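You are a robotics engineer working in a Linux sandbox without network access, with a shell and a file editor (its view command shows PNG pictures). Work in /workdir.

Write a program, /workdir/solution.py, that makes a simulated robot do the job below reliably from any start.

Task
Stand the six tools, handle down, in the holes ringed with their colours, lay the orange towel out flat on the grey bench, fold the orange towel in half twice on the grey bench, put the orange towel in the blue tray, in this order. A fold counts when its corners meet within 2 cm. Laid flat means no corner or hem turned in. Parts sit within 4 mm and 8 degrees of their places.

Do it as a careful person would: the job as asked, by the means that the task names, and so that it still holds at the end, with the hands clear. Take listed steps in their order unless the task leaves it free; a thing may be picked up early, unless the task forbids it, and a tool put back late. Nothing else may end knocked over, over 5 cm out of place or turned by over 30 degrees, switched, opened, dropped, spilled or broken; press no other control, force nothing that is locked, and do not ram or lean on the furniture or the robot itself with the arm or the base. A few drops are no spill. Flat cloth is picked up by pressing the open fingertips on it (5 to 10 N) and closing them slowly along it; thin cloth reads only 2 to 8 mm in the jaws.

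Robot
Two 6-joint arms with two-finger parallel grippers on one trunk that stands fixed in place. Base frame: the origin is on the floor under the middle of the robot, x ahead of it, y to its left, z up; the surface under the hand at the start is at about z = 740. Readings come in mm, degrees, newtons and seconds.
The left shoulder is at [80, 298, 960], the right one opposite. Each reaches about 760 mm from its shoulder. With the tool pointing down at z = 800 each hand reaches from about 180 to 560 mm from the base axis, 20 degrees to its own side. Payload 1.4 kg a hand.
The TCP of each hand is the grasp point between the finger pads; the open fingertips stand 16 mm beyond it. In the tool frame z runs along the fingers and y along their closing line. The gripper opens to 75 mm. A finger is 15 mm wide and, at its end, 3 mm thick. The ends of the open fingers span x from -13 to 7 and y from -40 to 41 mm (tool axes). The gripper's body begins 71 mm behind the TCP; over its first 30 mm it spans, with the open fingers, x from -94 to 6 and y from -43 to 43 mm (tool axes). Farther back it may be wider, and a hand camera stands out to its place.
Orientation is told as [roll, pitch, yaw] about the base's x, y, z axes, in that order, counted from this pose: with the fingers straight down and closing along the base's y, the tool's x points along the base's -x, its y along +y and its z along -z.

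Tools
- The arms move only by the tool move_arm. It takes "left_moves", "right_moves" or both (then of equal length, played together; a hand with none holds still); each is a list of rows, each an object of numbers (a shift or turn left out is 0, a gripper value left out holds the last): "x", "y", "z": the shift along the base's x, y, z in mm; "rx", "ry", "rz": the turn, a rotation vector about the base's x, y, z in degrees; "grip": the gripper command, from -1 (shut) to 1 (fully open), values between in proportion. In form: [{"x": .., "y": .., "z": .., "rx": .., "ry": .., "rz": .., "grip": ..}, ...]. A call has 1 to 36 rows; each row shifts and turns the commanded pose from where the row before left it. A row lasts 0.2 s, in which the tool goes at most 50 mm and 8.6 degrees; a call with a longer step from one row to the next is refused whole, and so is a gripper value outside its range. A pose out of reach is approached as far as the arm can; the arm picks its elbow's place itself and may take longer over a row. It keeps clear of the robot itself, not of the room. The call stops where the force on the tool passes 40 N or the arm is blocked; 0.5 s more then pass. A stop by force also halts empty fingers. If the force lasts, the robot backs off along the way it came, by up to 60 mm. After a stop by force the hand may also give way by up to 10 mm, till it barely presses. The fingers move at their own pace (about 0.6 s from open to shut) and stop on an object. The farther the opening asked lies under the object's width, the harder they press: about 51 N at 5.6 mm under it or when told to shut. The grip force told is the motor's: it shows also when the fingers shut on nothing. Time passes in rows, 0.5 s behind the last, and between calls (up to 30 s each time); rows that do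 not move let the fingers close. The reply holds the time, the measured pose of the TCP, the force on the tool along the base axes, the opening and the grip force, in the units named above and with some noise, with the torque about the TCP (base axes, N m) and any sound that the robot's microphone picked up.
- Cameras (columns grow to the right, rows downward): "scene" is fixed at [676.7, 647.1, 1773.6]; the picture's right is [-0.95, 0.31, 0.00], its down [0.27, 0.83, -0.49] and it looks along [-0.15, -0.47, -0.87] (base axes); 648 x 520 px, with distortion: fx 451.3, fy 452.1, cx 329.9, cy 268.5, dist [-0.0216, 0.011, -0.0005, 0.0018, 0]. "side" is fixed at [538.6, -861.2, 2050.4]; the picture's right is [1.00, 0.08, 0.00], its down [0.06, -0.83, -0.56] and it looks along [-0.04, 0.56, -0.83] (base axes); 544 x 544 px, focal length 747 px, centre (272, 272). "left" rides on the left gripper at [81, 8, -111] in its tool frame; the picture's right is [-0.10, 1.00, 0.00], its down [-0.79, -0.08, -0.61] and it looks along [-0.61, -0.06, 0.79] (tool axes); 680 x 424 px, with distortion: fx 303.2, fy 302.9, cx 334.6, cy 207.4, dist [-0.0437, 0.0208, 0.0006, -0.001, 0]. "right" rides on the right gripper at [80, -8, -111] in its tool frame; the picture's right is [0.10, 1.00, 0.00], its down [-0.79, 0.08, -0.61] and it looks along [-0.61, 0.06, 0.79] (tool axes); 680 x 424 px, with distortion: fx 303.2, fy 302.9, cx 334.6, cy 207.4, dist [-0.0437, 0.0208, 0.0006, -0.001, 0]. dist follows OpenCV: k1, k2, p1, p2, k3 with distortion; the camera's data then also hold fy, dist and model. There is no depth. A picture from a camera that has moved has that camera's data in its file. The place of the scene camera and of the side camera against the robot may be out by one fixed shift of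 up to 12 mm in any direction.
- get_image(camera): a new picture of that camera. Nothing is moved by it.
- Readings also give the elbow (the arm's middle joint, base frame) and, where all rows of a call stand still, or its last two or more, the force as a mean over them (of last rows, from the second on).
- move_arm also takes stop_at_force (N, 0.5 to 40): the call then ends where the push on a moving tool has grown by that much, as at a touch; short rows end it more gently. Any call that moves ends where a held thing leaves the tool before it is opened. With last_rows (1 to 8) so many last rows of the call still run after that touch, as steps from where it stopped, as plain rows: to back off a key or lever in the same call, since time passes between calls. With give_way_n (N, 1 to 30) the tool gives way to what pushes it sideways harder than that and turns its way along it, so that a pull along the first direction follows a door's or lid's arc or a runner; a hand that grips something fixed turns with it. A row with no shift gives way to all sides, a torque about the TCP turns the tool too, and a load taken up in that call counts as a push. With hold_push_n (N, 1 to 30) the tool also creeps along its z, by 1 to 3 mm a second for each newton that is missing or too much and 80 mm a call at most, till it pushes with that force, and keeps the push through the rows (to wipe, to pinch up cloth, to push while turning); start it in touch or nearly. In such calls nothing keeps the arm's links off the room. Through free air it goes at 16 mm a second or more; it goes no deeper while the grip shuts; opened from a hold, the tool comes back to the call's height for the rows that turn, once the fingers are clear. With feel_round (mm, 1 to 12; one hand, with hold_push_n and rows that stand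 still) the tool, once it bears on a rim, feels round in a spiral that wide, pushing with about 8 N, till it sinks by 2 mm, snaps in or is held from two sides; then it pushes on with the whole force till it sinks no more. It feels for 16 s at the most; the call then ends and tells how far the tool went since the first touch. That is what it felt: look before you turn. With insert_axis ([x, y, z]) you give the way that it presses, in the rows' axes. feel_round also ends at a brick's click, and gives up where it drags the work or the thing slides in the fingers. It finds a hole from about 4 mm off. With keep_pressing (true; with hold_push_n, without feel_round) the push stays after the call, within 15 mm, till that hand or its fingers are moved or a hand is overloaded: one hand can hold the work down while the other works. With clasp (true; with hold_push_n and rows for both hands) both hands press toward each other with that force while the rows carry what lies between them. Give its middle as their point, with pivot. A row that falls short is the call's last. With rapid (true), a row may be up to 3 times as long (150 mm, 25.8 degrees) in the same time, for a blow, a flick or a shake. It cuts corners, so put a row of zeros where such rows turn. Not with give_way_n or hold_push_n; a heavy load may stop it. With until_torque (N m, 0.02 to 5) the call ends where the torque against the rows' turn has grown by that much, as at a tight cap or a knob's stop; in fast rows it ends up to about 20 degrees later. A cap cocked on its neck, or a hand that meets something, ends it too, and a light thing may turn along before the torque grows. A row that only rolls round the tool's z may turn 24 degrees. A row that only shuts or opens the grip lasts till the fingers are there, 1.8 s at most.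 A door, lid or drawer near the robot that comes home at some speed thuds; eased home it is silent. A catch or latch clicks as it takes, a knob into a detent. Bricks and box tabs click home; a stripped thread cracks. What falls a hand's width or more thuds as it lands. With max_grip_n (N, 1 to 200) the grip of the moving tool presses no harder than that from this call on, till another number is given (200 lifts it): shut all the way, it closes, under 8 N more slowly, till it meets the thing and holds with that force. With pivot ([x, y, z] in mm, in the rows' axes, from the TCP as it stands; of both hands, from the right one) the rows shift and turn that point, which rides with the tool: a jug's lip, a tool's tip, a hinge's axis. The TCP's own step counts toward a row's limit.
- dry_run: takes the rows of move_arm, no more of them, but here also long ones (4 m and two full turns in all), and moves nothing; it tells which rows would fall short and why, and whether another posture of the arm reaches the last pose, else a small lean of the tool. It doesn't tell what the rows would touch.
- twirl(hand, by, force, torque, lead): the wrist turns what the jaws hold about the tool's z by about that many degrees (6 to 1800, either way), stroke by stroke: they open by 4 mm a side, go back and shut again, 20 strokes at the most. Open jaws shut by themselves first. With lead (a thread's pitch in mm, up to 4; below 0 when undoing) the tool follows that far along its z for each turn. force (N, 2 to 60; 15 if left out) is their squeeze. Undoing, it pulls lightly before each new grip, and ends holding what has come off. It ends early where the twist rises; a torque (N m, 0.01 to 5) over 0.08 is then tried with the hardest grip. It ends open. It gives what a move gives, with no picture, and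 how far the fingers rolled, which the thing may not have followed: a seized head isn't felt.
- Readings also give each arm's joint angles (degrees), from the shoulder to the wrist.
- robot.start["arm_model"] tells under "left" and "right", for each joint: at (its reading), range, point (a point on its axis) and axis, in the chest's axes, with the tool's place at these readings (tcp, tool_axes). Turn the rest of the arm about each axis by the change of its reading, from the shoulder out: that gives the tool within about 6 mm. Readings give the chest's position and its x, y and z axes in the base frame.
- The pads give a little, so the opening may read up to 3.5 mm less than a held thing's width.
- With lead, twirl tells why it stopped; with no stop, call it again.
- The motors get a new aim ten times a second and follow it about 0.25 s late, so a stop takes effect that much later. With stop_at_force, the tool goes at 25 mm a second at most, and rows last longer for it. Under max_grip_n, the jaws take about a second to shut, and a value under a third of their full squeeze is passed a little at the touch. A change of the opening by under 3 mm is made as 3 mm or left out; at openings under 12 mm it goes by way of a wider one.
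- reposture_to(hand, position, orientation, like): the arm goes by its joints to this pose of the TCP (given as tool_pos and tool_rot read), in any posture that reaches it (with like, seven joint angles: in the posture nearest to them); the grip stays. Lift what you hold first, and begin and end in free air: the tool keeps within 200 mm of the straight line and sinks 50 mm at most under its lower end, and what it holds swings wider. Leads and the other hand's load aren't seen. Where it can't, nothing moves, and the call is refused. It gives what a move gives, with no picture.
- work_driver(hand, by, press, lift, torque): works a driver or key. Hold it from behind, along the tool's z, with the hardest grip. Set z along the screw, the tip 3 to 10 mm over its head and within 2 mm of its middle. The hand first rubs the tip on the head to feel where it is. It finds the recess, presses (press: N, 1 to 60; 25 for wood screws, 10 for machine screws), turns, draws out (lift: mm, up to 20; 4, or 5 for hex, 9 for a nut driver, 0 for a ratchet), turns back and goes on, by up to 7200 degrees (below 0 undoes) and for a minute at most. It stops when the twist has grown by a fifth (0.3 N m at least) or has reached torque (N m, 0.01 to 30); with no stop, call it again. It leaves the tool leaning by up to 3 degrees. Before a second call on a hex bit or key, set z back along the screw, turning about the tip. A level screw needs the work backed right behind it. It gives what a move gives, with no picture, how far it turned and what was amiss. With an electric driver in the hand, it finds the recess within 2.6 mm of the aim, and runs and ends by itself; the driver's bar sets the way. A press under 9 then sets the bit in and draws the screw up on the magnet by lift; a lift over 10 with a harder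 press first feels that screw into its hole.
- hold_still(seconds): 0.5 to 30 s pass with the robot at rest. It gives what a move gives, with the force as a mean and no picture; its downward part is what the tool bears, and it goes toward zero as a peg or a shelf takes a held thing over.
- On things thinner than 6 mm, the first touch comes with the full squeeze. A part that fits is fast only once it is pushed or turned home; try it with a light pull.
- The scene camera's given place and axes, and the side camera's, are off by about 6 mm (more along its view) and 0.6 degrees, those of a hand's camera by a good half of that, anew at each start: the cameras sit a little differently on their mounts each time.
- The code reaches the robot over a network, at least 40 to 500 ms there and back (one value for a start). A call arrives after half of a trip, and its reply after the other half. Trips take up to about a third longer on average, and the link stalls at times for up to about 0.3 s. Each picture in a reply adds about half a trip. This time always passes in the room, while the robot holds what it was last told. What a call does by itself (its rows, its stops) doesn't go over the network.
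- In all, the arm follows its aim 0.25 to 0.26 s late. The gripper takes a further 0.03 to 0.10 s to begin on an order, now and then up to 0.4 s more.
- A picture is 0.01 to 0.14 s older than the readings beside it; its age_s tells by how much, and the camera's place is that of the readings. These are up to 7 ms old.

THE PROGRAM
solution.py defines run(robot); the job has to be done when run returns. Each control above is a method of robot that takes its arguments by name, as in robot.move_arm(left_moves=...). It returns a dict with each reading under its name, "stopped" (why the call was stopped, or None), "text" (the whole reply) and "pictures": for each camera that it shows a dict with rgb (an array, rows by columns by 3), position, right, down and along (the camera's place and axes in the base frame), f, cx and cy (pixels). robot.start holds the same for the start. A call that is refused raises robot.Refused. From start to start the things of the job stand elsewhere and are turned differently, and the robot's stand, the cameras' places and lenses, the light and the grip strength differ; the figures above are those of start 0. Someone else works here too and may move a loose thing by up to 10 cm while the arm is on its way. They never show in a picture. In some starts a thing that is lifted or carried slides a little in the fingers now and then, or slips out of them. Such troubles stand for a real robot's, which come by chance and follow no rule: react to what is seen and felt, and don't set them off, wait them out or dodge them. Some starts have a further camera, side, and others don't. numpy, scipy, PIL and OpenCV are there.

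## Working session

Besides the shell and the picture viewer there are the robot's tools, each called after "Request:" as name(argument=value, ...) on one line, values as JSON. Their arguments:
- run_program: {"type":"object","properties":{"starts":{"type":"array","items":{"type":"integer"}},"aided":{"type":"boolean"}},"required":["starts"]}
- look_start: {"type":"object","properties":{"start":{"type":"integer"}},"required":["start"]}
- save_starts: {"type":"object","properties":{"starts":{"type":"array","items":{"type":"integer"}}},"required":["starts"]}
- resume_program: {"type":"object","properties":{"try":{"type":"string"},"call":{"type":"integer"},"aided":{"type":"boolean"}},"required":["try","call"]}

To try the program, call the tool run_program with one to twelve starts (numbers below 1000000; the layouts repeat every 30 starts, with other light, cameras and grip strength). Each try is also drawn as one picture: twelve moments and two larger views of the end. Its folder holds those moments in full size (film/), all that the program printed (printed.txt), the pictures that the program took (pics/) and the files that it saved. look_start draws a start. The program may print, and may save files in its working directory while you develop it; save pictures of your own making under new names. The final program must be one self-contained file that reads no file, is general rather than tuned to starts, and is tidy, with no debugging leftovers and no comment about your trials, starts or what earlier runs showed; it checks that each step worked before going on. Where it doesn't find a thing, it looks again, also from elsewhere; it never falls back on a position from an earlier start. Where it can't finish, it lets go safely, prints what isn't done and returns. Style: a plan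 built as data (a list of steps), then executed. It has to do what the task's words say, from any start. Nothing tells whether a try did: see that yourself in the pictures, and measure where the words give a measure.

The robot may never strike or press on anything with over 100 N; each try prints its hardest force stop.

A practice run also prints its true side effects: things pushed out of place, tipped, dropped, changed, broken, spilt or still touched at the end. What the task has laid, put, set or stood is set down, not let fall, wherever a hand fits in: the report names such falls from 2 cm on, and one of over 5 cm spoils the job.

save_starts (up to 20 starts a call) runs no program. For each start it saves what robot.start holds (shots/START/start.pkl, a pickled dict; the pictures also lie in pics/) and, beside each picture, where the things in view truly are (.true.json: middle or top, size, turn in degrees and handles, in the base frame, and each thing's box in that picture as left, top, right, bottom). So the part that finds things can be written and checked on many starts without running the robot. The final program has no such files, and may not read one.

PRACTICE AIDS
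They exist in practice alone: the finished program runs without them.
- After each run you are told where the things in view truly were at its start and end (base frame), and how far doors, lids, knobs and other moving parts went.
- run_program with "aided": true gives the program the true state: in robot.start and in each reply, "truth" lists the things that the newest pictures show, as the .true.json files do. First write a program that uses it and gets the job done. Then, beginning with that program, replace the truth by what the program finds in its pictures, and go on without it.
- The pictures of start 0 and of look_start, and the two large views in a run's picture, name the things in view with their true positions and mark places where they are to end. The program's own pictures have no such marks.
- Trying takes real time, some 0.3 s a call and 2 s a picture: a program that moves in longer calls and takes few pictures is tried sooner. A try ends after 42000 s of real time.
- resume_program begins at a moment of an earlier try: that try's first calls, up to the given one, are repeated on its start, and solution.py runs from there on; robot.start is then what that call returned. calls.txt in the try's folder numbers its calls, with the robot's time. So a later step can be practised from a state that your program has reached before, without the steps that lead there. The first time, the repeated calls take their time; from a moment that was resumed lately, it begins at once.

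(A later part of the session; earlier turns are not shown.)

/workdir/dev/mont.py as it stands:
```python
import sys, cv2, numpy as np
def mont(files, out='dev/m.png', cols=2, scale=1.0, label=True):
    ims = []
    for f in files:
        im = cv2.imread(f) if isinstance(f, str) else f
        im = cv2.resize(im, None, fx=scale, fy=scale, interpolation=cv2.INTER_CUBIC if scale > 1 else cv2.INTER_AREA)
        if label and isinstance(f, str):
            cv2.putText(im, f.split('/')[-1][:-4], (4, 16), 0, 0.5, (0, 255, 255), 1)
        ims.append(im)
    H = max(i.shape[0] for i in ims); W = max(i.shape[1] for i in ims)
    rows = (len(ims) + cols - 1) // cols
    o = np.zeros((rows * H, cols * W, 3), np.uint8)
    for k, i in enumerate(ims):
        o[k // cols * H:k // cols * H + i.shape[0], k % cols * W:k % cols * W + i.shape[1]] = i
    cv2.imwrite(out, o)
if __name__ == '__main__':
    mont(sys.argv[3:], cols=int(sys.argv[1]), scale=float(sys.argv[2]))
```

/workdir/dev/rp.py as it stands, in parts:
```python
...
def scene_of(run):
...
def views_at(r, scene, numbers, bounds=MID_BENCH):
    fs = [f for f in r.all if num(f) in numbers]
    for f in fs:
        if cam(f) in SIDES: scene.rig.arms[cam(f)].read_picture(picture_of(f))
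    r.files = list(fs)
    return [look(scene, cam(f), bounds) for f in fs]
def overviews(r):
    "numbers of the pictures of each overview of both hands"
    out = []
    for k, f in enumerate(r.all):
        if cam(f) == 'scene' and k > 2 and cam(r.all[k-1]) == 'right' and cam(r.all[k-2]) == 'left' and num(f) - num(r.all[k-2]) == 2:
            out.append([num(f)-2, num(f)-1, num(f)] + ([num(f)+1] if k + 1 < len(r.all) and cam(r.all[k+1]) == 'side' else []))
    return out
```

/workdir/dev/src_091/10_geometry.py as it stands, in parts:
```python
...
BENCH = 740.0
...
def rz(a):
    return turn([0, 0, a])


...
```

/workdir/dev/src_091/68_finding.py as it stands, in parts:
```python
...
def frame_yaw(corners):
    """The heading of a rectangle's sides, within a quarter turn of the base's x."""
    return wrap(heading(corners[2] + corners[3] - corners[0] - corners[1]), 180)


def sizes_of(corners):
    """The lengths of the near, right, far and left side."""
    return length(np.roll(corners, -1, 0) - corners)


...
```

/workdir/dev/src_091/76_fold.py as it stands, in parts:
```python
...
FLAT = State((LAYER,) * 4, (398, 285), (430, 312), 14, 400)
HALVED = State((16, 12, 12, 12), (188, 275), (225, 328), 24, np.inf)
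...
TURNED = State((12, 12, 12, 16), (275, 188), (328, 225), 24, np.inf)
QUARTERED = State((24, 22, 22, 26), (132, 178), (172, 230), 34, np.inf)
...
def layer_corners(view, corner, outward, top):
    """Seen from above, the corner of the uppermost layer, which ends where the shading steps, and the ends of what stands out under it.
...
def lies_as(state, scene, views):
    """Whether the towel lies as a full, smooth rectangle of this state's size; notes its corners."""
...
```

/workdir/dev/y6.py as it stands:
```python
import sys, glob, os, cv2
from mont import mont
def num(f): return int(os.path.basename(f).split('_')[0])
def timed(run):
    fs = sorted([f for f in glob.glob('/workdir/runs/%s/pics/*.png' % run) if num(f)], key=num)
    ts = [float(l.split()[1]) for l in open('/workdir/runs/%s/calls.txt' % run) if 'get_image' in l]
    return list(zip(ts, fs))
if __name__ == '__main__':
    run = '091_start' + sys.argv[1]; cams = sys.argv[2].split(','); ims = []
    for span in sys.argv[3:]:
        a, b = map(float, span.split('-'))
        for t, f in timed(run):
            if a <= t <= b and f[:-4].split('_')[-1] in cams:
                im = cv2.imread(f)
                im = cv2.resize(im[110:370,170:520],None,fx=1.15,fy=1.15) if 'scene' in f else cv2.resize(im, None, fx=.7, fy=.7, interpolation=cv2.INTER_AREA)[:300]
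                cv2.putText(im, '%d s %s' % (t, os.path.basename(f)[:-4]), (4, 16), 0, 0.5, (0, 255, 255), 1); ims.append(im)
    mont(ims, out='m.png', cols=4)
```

View /workdir/dev/m.png

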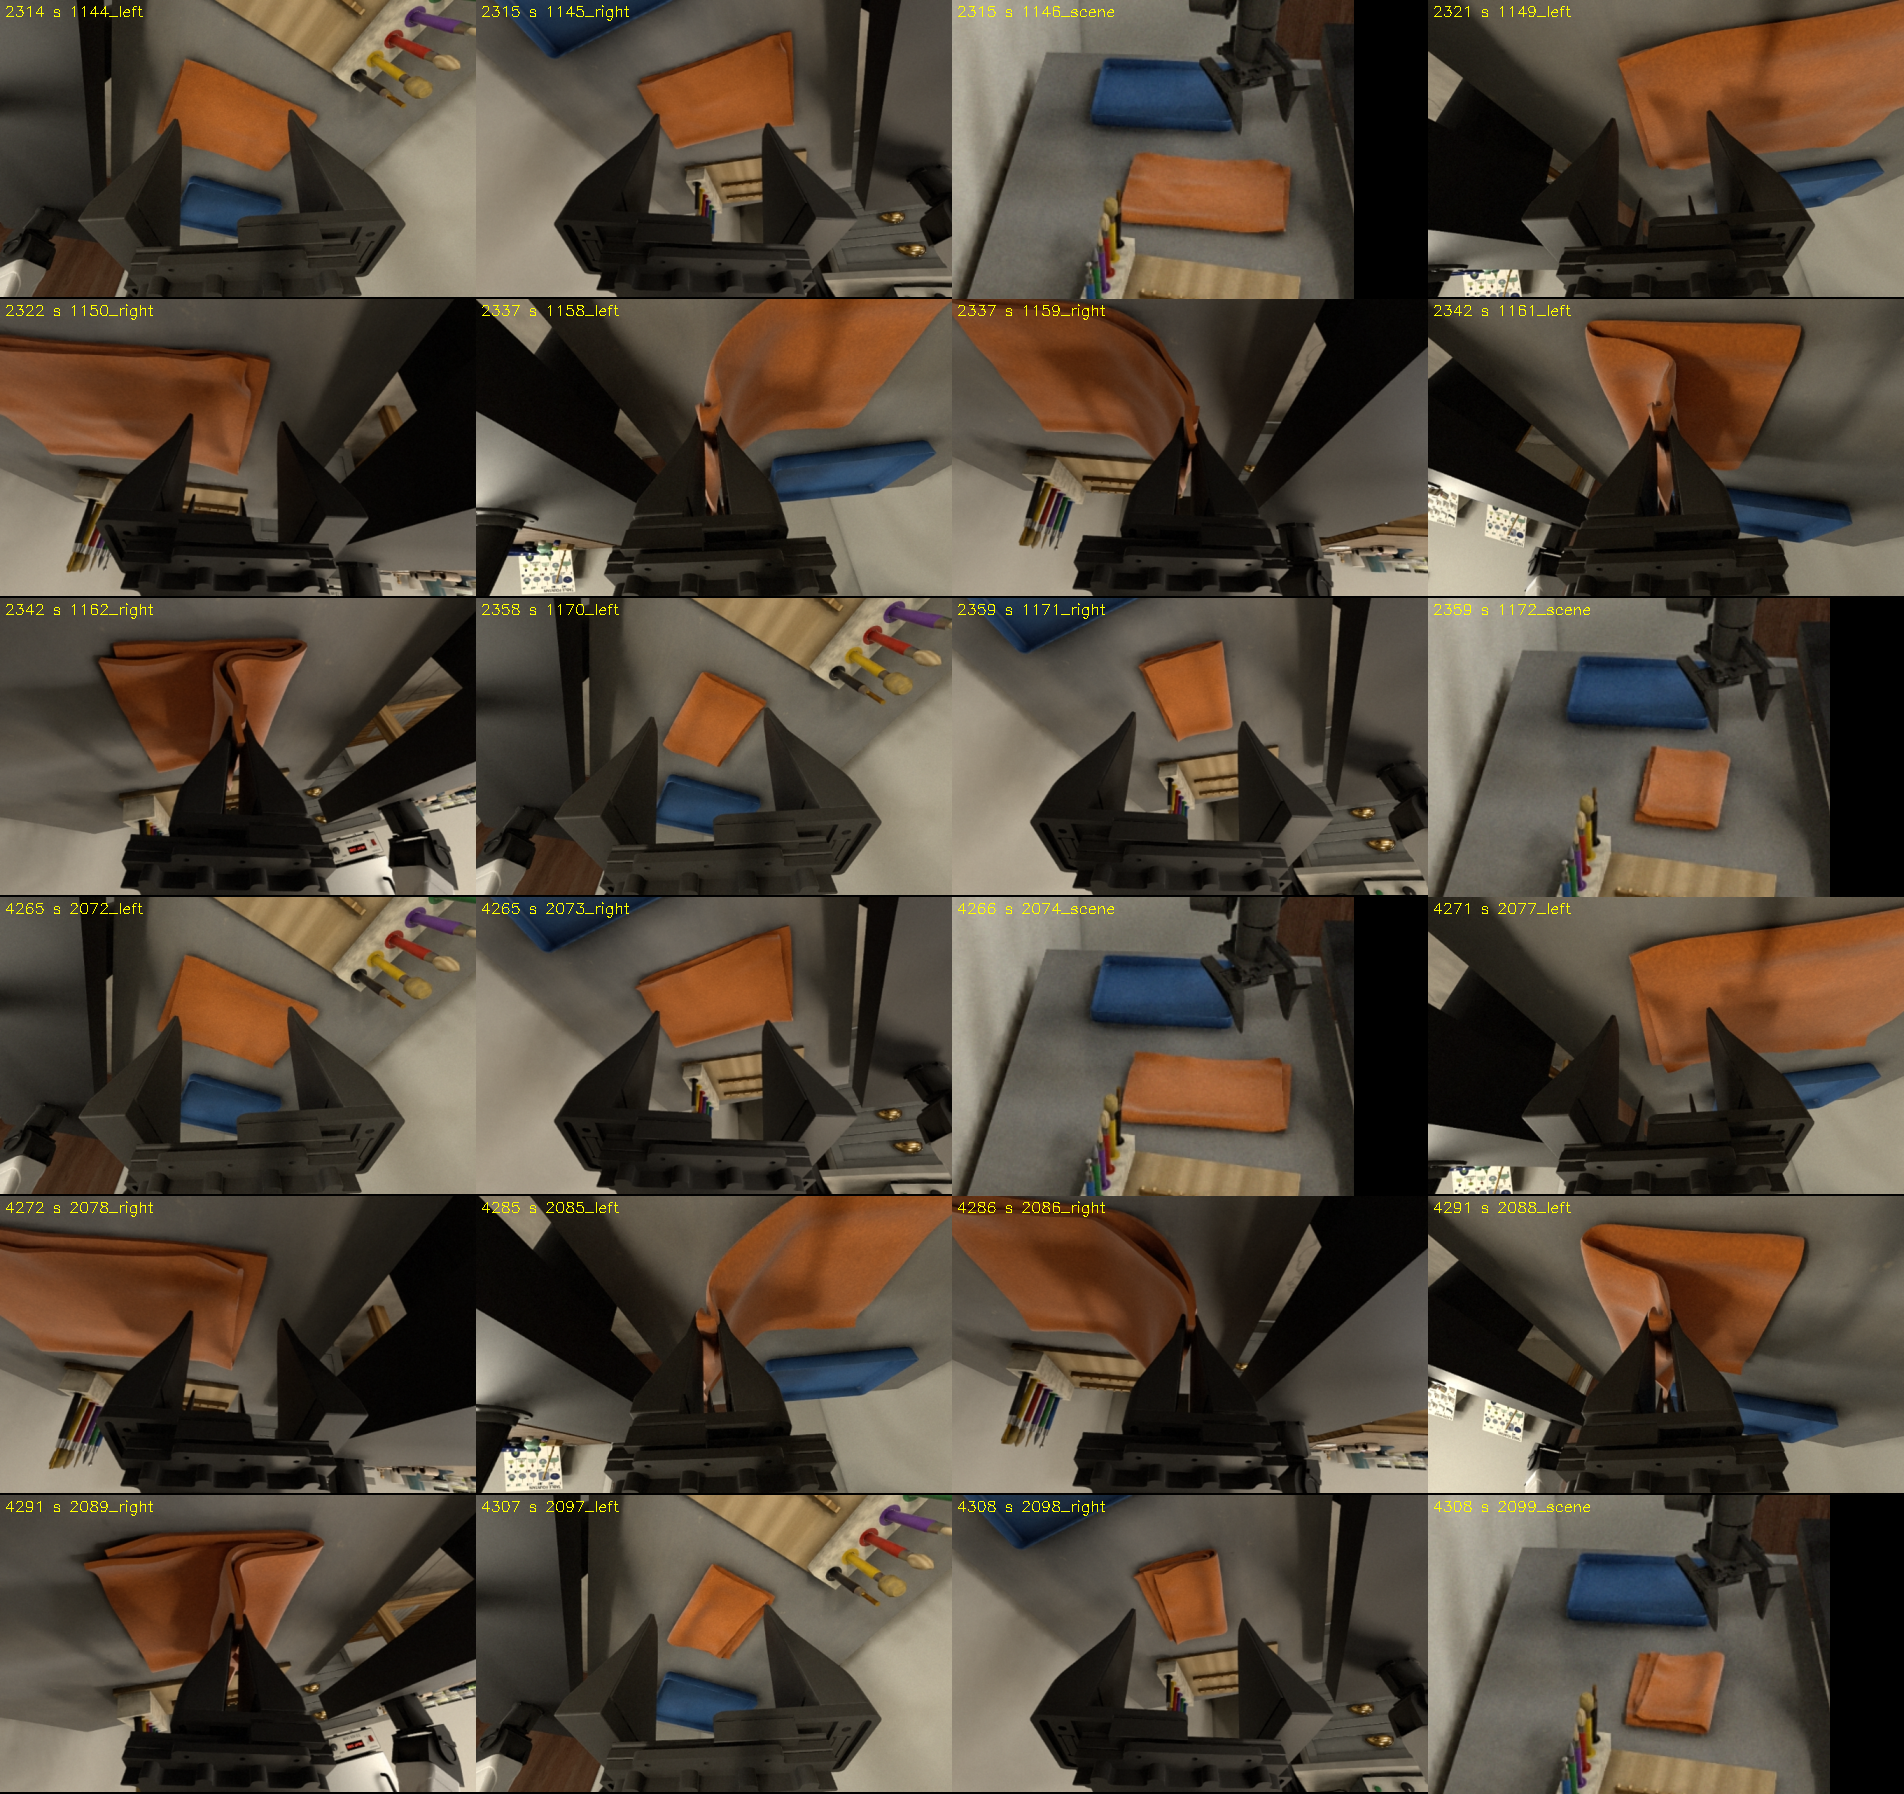

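```bash
cd /workdir/dev; cat /tmp/f1.txt /tmp/f2.txt | grep -c GEO; grep -h CREASEFAIL /tmp/f1.txt /tmp/f2.txt; cat > r27.py <<'E'
from rp import *
import env, re
from y6 import timed
log = env.LOG
for s in sys.argv[1:]:
    run = '091_start' + s
    r, scene = scene_of(run); T = timed(run); when = {num(f): t for t, f in T}; ov = overviews(r)
    for line in open('/workdir/runs/%s/printed.txt' % run):
        m = re.match(r' *(\d+) s  (.*)', line)
        if not m: continue
        t, text = int(m[1]), m[2]
        ns = max([o for o in ov if when[o[0]] < t + 1], key=lambda o: o[0], default=None)
        if 'Not yet done: fold the towel in half again' in text and t - when[ns[0]] < 4:
            print(s, t, text, end=''); lies_as(QUARTERED, scene, views_at(r, scene, ns))
        if 'Not yet done: turn' in text or 'Not yet done: lay' in text:
            print(s, t, text, end=''); lies_as(TURNED if 'turn' in text else FLAT, scene, views_at(r, scene, ns))
        if 'left of the first' in text:
            env.LOG = lambda *a: None
            lies_as(HALVED, scene, views_at(r, scene, ns)); env.LOG = log
            f = [f for tt, f in T if num(f) > ns[-1]][0]
            yaw = frame_yaw(scene.towel); c = scene.towel[3]
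            v = views_at(r, scene, [num(f)], (c - 90, c + 90))[0]
            pts, even = layer_corners(v, c, yaw + 45, BENCH + 13)
            print(s, t, text[-15:], ((np.array(pts[1:]) - pts[0]) @ rz(yaw)[:2, :2]).round().tolist(), even, sizes_of(scene.towel).round(), c.round(), num(f), flush=True)
E
python3 r27.py 27 23 26 24
```

```text
27
21 1001 [290. 415. 291. 404.] 0.91 [11.  7.  8.  1.] 1036.0 GEO CREASEFAIL
22 661 [293. 415. 302. 399.] 0.95 [ 4.  9.  7. 12.] 1508.0 GEO CREASEFAIL
26 1494 [293. 421. 293. 413.] 0.96 [ 3. 14.  3.  1.] 460.0 GEO CREASEFAIL
26 1511 [295. 419. 296. 414.] 0.98 [ 6. 13.  3.  1.] 424.0 GEO CREASEFAIL
26 1645 [294. 413. 300. 405.] 0.95 [ 8. 10. 11.  1.] 476.0 GEO CREASEFAIL
27 1227 are 7 mm apart. [[5.0, -7.0], [3.0, -1.0], [2.0, -1.0]] True [296. 203. 307. 206.] [494. 214.] 642
27 1976 re 23 mm apart. [[16.0, -21.0], [2.0, -4.0], [-2.0, -3.0]] True [298. 205. 312. 205.] [495. 220.] 986
27 2209 re 17 mm apart. [[11.0, -17.0], [2.0, -1.0], [-0.0, -1.0]] True [295. 208. 307. 205.] [485. 222.] 1096
27 2359 Not yet done: fold the towel in half again.  slab [[342, 163], [330, -46], [484, -60], [501, 149]] [154. 210. 159. 210.] 0.66 lack [ 3.4  1.  10.7  1.5] creased 5484.0 
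27 2605 Not yet done: lay the towel flat.  slab [[241, 209], [240, -86], [659, -93], [654, 199]] [419. 296. 413. 294.] 0.9 lack [14.2  8.3  5.8  1.9] creased 36.0 
27 2712 re 17 mm apart. [[10.0, -17.0], [2.0, -3.0], [-0.0, -2.0]] True [296. 202. 306. 217.] [511. 203.] 1346
27 2788 Not yet done: turn the towel lengthwise.  slab [[272, 162], [259, -43], [564, -53], [581, 133]] [305. 207. 311. 188.] 0.69 lack [14.3  2.  10.2  7.5] creased 3472.0 
27 3259 re 31 mm apart. [[24.0, -16.0], [23.0, -13.0], [-6.0, -0.0]] True [300. 203. 309. 218.] [517. 212.] 1601
27 3489 re 20 mm apart. [[11.0, -20.0], [2.0, -3.0], [-0.0, -3.0]] True [296. 203. 311. 218.] [512. 222.] 1710
27 4213 re 18 mm apart. [[11.0, -18.0], [3.0, -1.0], [2.0, -0.0]] True [296. 200. 310. 216.] [516. 220.] 2049
27 4308 Not yet done: fold the towel in half again.  slab [[359, 180], [340, -26], [501, -39], [513, 163]] [161. 208. 155. 204.] 0.63 lack [13.1  2.9  9.6  7.7] creased 7708.0 
27 5256 re 27 mm apart. [[21.0, -19.0], [20.0, -16.0], [-4.0, -1.0]] True [297. 191. 312. 207.] [497. 227.] 2511
27 5354 Not yet done: fold the towel in half again.  slab [[351, 160], [337, -50], [492, -55], [491, 154]] [155. 212. 140. 210.] 0.64 lack [ 3.4  1.  15.3  0.7] creased 6632.0 
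23 622 are 2 mm apart. [[3.0, -2.0], [2.0, 2.0], [1.0, 2.0]] True [303. 203. 316. 205.] [477. 129.] 366
23 1616 Not yet done: lay the towel flat.  slab [[239, 115], [242, -184], [658, -175], [658, 118]] [416. 301. 419. 294.] 0.95 lack [14.2  5.9  2.3  2.3] creased 4.0 
23 1694 re 19 mm apart. [[4.0, -10.0], [-0.0, -1.0], [-12.0, 6.0]] True [306. 191. 316. 203.] [481. 140.] 858
23 1927 are 2 mm apart. [[4.0, -2.0], [4.0, -1.0], [1.0, 1.0]] True [305. 196. 306. 208.] [505. 115.] 963
23 2445 are 3 mm apart. [[3.0, -3.0], [1.0, 1.0], [-1.0, 2.0]] True [299. 199. 314. 208.] [487. 137.] 1193
23 3139 re 27 mm apart. [[12.0, -17.0], [1.0, -2.0], [-10.0, 4.0]] True [308. 202. 322. 203.] [480. 132.] 1487
23 3340 re 21 mm apart. [[14.0, -13.0], [11.0, -6.0], [-4.0, 1.0]] True [302. 206. 303. 205.] [506.  90.] 1579
23 4023 re 23 mm apart. [[16.0, -9.0], [15.0, -6.0], [-7.0, 2.0]] True [307. 208. 311. 203.] [481. 126.] 1880
26 699 are 3 mm apart. [[6.0, -1.0], [5.0, 0.0], [3.0, 1.0]] True [297. 207. 300. 205.] [483.  96.] 372
26 1384 are 2 mm apart. [[4.0, -0.0], [3.0, 1.0], [1.0, 2.0]] True [301. 205. 301. 203.] [478.  97.] 650
26 2107 re 12 mm apart. [[10.0, -6.0], [10.0, -4.0], [-2.0, 3.0]] True [292. 205. 299. 205.] [481. 108.] 962
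26 2923 are 2 mm apart. [[3.0, -0.0], [2.0, 2.0], [-0.0, 3.0]] True [297. 205. 304. 210.] [482.  91.] 1297
26 3008 Not yet done: turn the towel lengthwise.  slab [[170, -29], [276, -193], [536, -42], [415, 132]] [300. 196. 294. 213.] 0.89 lack [4.7 3.5 4.2 4.8] creased 3280.0 
26 3467 are 2 mm apart. [[2.0, 2.0], [2.0, 4.0], [1.0, 4.0]] True [293. 207. 305. 209.] [484. 103.] 1539
26 3549 Not yet done: turn the towel lengthwise.  slab [[341, 136], [166, -101], [315, -201], [510, 1]] [179. 296. 217. 282.] 0.83 lack [ 1.1  3.6 36.6  4.5] creased 5844.0 
26 3818 are 1 mm apart. [[3.0, -1.0], [2.0, 2.0], [1.0, 3.0]] True [295. 204. 306. 205.] [478. 104.] 1689
26 3962 Not yet done: turn the towel lengthwise.  slab [[156, -66], [292, -207], [515, -7], [364, 138]] [300. 196. 292. 210.] 0.87 lack [6.5 9.7 5.9 1.1] creased 3020.0 
24 704 Not yet done: lay the towel flat.  slab [[243, 90], [230, -198], [627, -240], [661, 55]] [400. 288. 420. 299.] 0.88 lack [5.3 8.5 8.7 7.1] creased 16.0 
24 775 are 6 mm apart. [[3.0, -5.0], [2.0, -2.0], [-3.0, 0.0]] True [294. 202. 297. 204.] [486.  79.] 408
24 827 are 6 mm apart. [[5.0, -6.0], [4.0, -3.0], [-2.0, -1.0]] True [292. 204. 296. 204.] [484.  79.] 430
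24 1162 re 15 mm apart. [[12.0, -15.0], [5.0, -5.0], [-1.0, -1.0]] True [289. 205. 306. 205.] [477.  84.] 572
24 2380 re 10 mm apart. [[12.0, -3.0], [11.0, -1.0], [9.0, 0.0]] True [293. 205. 297. 202.] [491.  77.] 1071
24 3485 Not yet done: lay the towel flat.  slab [[236, 79], [228, -213], [638, -223], [657, 62]] [411. 293. 421. 287.] 0.84 lack [ 5.9  9.6  6.1 11.3] creased 72.0 
24 3557 are 6 mm apart. [[9.0, -1.0], [8.0, 2.0], [6.0, 2.0]] True [293. 204. 294. 204.] [503.  54.] 1569
24 3748 Not yet done: fold the towel in half again.  slab [[351, 13], [296, -176], [445, -203], [498, -8]] [151. 197. 148. 202.] 0.78 lack [ 0.9  1.1  3.4 12.9] creased 5308.0 
24 4397 are 2 mm apart. [[3.0, -4.0], [2.0, -1.0], [1.0, -0.0]] True [291. 201. 288. 209.] [488.  35.] 1918
```

```bash
cd /workdir/dev; python3 y6.py 27 left 1180-1227 1930-1976 3212-3259; cp m.png m1.png;  python3 y6.py 23 left 1650-1694 1882-1927 3096-3139; python3 -c "
import cv2,numpy as np
cv2.imwrite('m.png',np.vstack([cv2.imread('m1.png'),cv2.imread('m.png')]))"
```

```text
(no output)
```

View /workdir/dev/m.png

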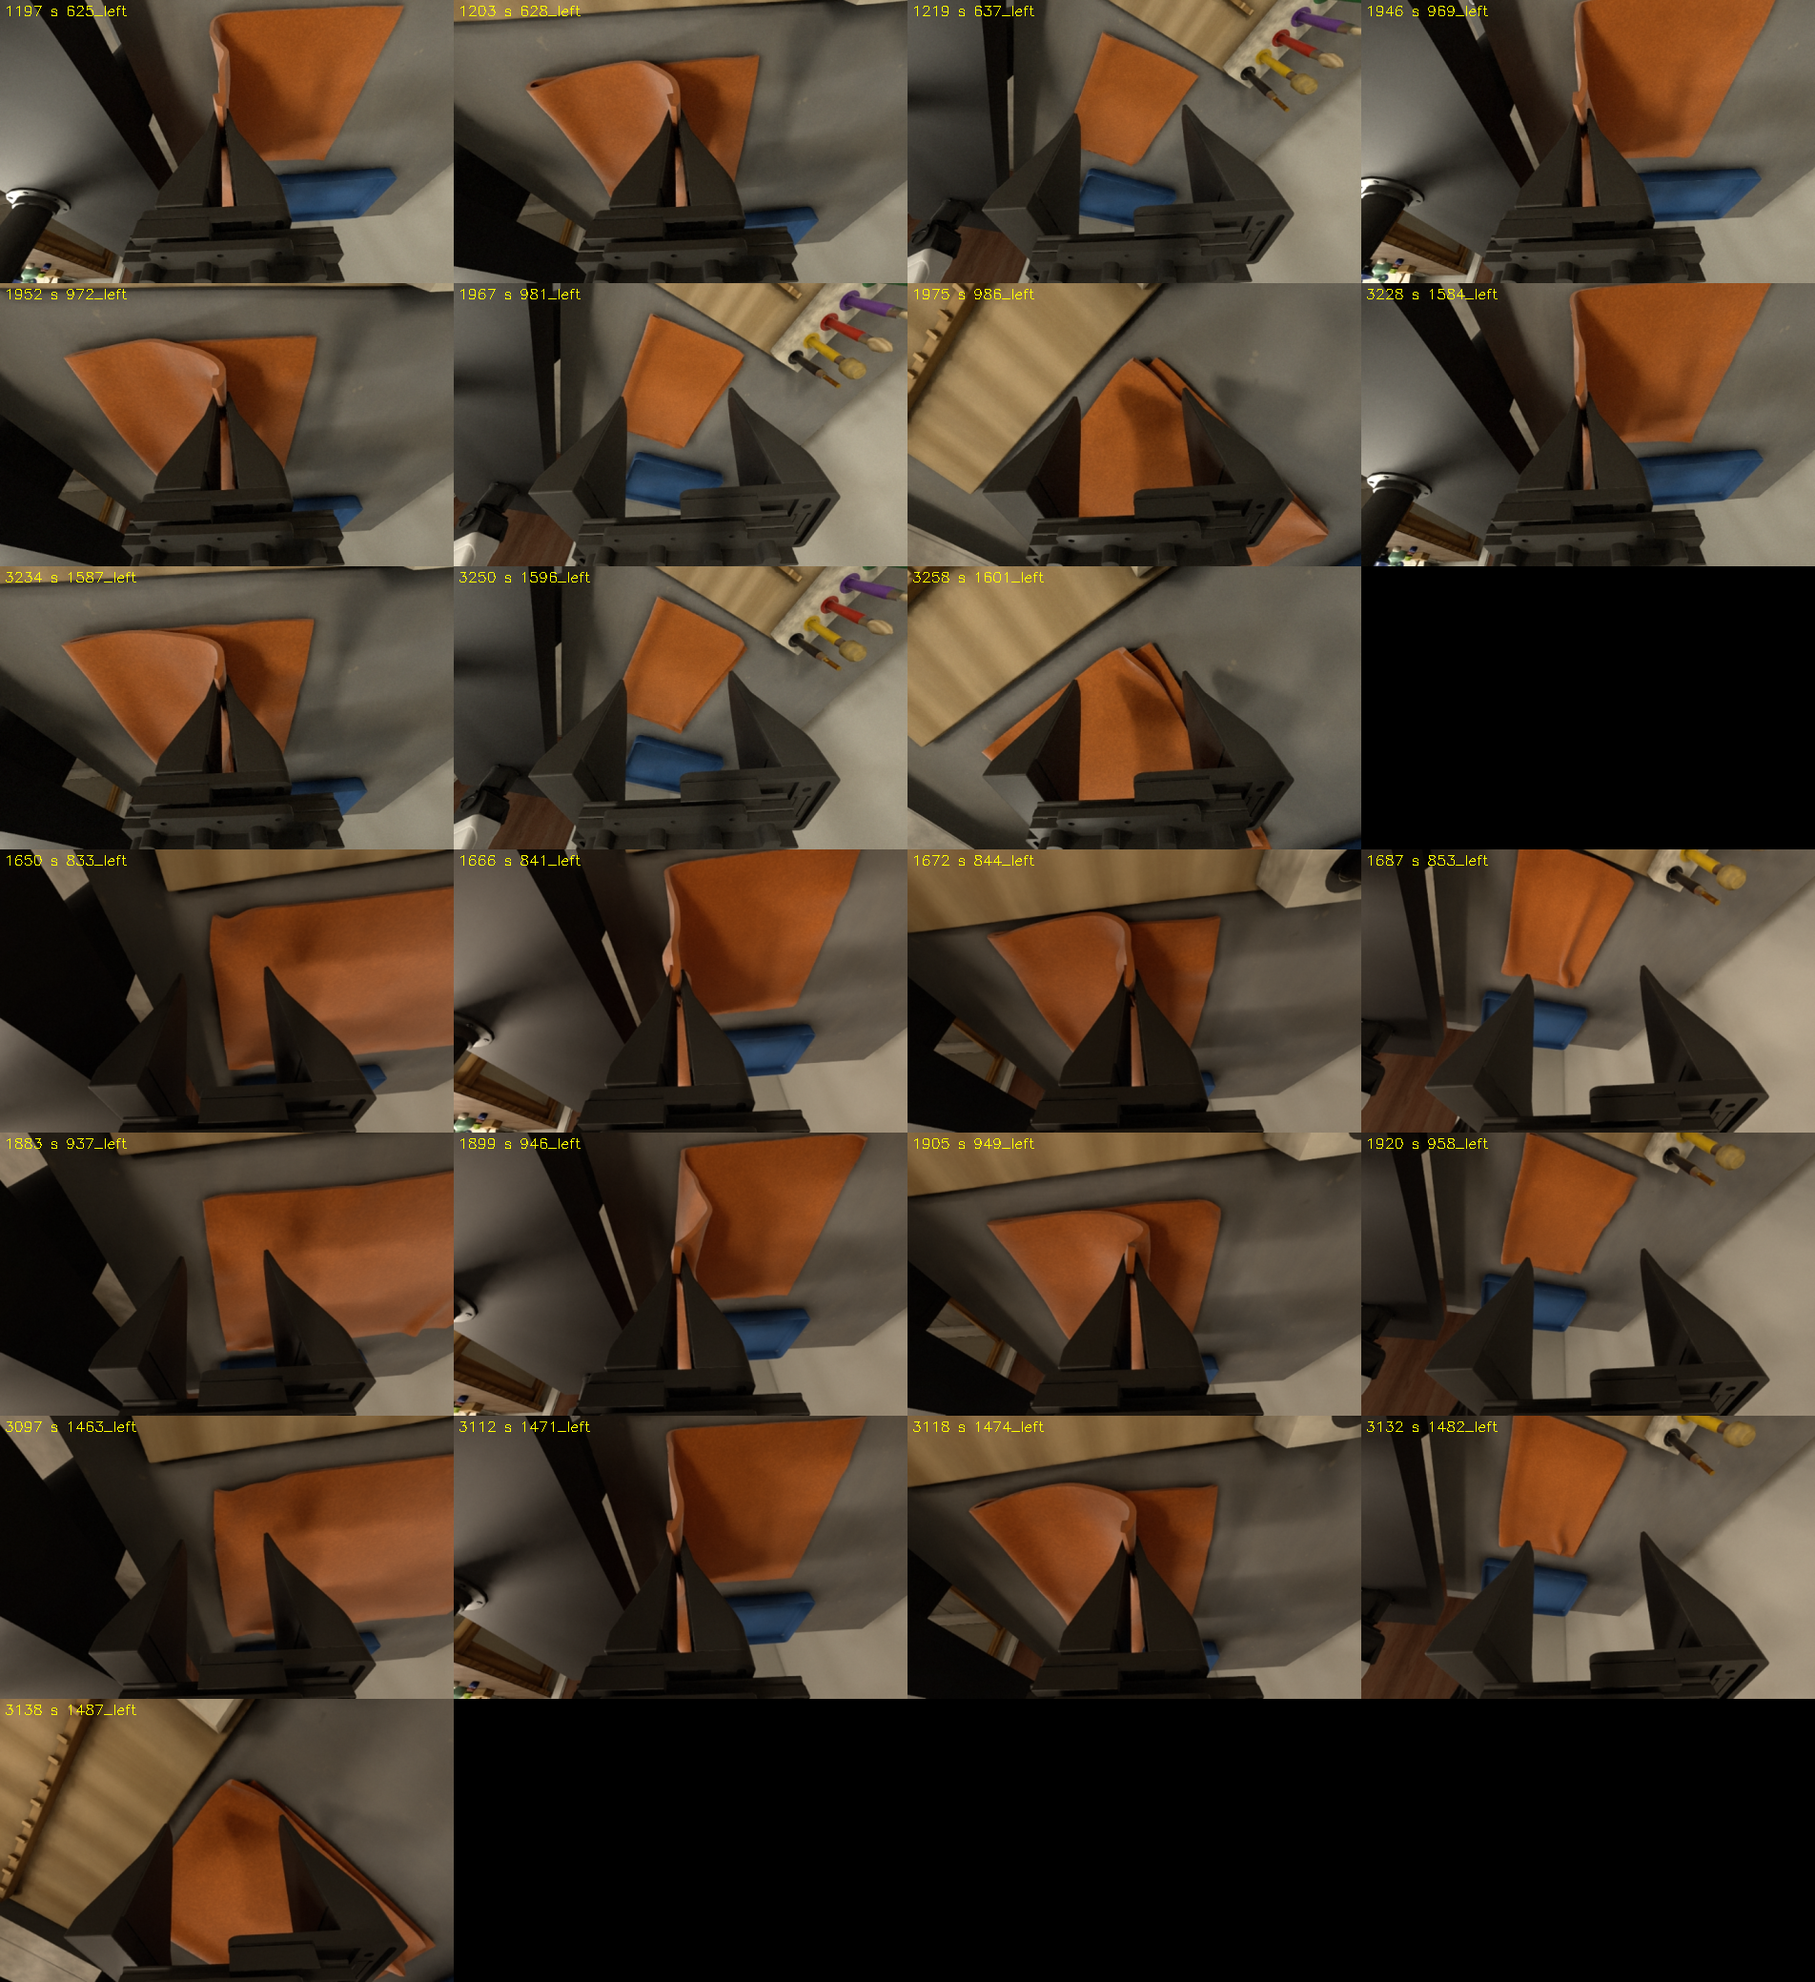

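```bash
cd /workdir/dev; python3 y6.py 26 right 3990-4170; grep -v "tool in its hole" ../runs/091_start377/printed.txt | cut -c1-130 | grep -v "upper corner"; grep -n -i "stop\|force" ../runs/091_start377/calls.txt | head
```

```text
  652 s  Done: lay the towel flat.
  710 s  The corners on the left of the first fold are 7 mm apart.
  722 s  The corners on the right of the first fold are 9 mm apart.
  722 s  Done: fold the towel in half.
  808 s  Done: allow for the thickness of the second fold.
  841 s  Done: turn the towel lengthwise.
  899 s  Could not check the towel: its corner is not in view.
  899 s  Not yet done: fold the towel in half again.
 1384 s  Done: lay the towel flat.
 1434 s  The corners on the left of the first fold are 26 mm apart.
 1434 s  Not yet done: fold the towel in half.
 1617 s  Done: lay the towel flat.
 1669 s  The corners on the left of the first fold are 9 mm apart.
 1680 s  The corners on the right of the first fold are 11 mm apart.
 1680 s  Done: fold the towel in half.
 1742 s  Done: allow for the thickness of the second fold.
 1774 s  Done: turn the towel lengthwise.
 1829 s  Could not check the towel: its corner is not in view.
 1829 s  Not yet done: fold the towel in half again.
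 2560 s  Not yet done: lay the towel flat.
 2635 s  Done: lay the towel flat.
 2686 s  The corners on the left of the first fold are 31 mm apart.
 2686 s  Not yet done: fold the towel in half.
 2859 s  Done: lay the towel flat.
 2913 s  The corners on the left of the first fold are 9 mm apart.
 2925 s  The corners on the right of the first fold are 20 mm apart.
 2964 s  The corners on the right of the first fold are 81 mm apart.
 2964 s  Not yet done: fold the towel in half.
 3515 s  Taking the towel up again: the right hand cannot get at the towel.
 3750 s  Done: lay the towel flat.
 3801 s  The corners on the left of the first fold are 3 mm apart.
 3813 s  The corners on the right of the first fold are 8 mm apart.
 3813 s  Done: fold the towel in half.
 3895 s  The corners on the right of the first fold cannot be made out.
 3895 s  Could not allow for the thickness of the second fold: its corner does not lie smooth.
 3901 s  Not yet done: allow for the thickness of the second fold.
 3908 s  The corners on the left of the first fold are 3 mm apart.
 3920 s  The corners on the right of the first fold are 21 mm apart.
 4081 s  The corners on the right of the first fold cannot be made out.
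 4081 s  Could not allow for the thickness of the second fold: its corner does not lie smooth.
 4087 s  Not yet done: allow for the thickness of the second fold.
 4249 s  Done: lay the towel flat.
 4304 s  The corners on the left of the first fold are 26 mm apart.
 4317 s  The corners on the right of the first fold are 18 mm apart.
 4317 s  Done: fold the towel in half.
 4325 s  Done: allow for the thickness of the second fold.
 4360 s  Done: turn the towel lengthwise.
 4416 s  The corners of the second fold are 34 mm apart.
 4416 s  Done: fold the towel in half again.
 4477 s  The corners in the tray are 37 mm apart.
 4477 s  Done: put the towel in the tray.
 4482 s  Done: put the tray back.
 4607 s  Done: see that all tools stand.
Not done: make the corners on the left of the first fold meet; make the corners of the second fold meet; make the corners in the t
```

View /workdir/dev/m.png

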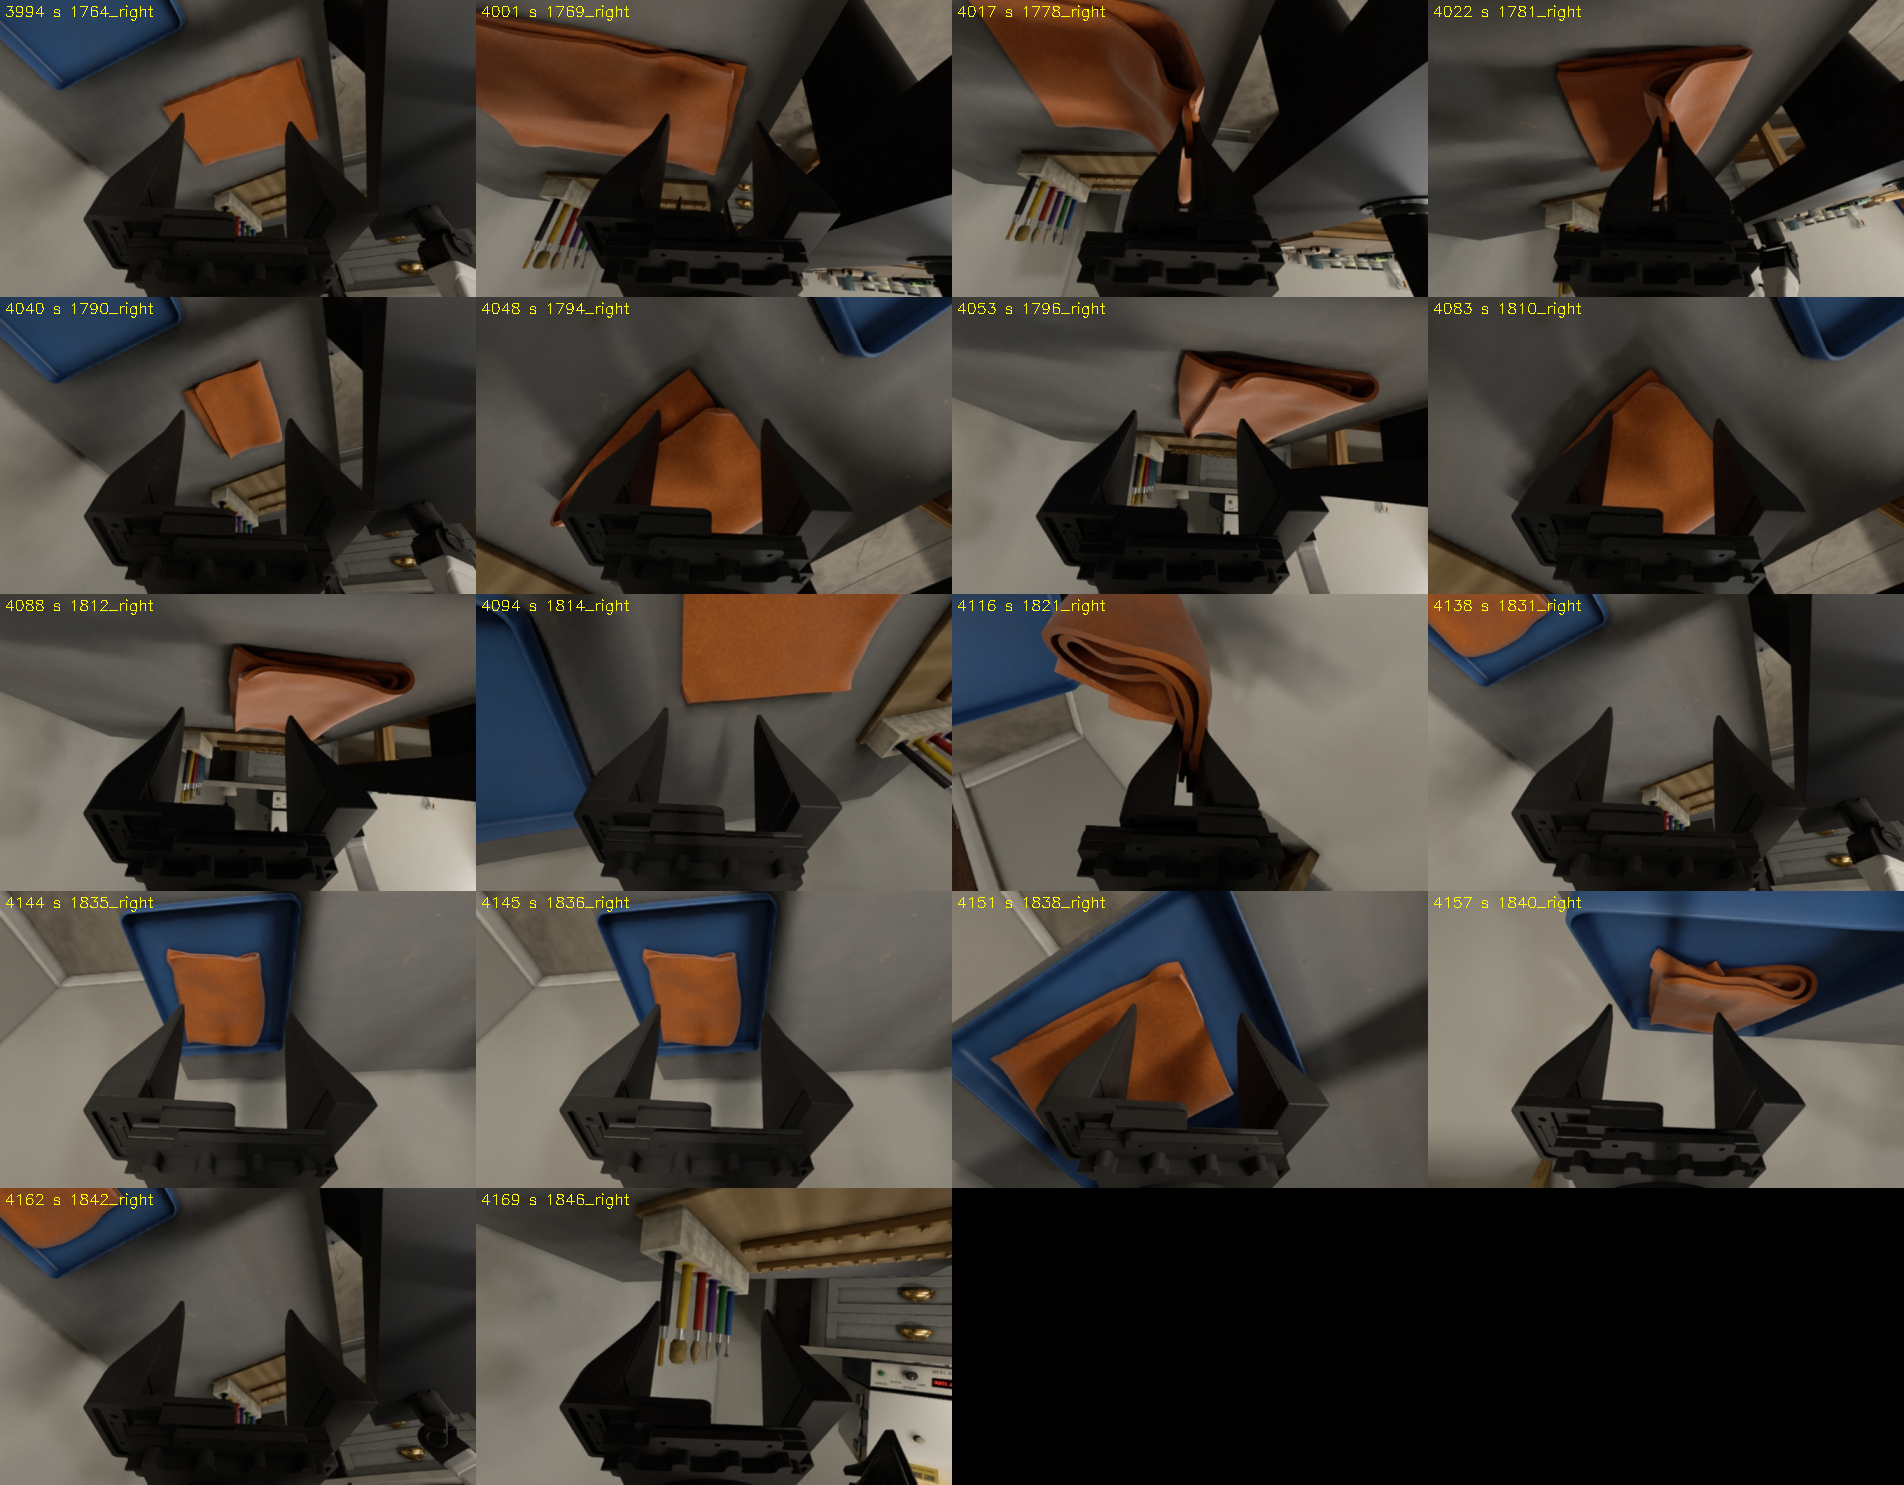

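Request:
save_starts(starts=[374,377])

```text
shots/374: start.pkl, pics/000_scene.true.json, pics/000_right.true.json, pics/000_left.true.json, pics/000_side.true.json
shots/377: start.pkl, pics/000_scene.true.json, pics/000_right.true.json, pics/000_left.true.json, pics/000_side.true.json
```

```bash
cd /workdir/dev; python3 y6.py 377 right,scene 882-900 1812-1830; cp m.png m1.png; python3 - <<'E'
import cv2, numpy as np, os
from y6 import timed
from mont import mont
T=[(t,f) for t,f in timed('091_start377') if 'scene' in f]
ims=[]
for k in np.linspace(0,len(T)-1,18).astype(int):
    t,f=T[k]; im=cv2.resize(cv2.imread(f)[120:460,130:520],(317,276),interpolation=cv2.INTER_AREA); cv2.putText(im,'%d s'%t,(4,16),0,.5,(0,255,255),1); ims.append(im)
mont(ims,'m2.png',6)
a,b=cv2.imread('m1.png'),cv2.imread('m2.png'); w=min(a.shape[1],b.shape[1])
cv2.imwrite('m.png',np.vstack([a[:,:w],b[:,:w]]))
E
cat /tmp/f1.txt /tmp/f2.txt | grep CREASEF
```

```text
21 1001 [290. 415. 291. 404.] 0.91 [11.  7.  8.  1.] 1036.0 GEO CREASEFAIL
22 661 [293. 415. 302. 399.] 0.95 [ 4.  9.  7. 12.] 1508.0 GEO CREASEFAIL
23 321 [297. 401. 311. 422.] 0.81 [14.  9. 13.  5.] 1484.0 GEO CREASEFAIL
26 1494 [293. 421. 293. 413.] 0.96 [ 3. 14.  3.  1.] 460.0 GEO CREASEFAIL
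26 1511 [295. 419. 296. 414.] 0.98 [ 6. 13.  3.  1.] 424.0 GEO CREASEFAIL
26 1645 [294. 413. 300. 405.] 0.95 [ 8. 10. 11.  1.] 476.0 GEO CREASEFAIL
```

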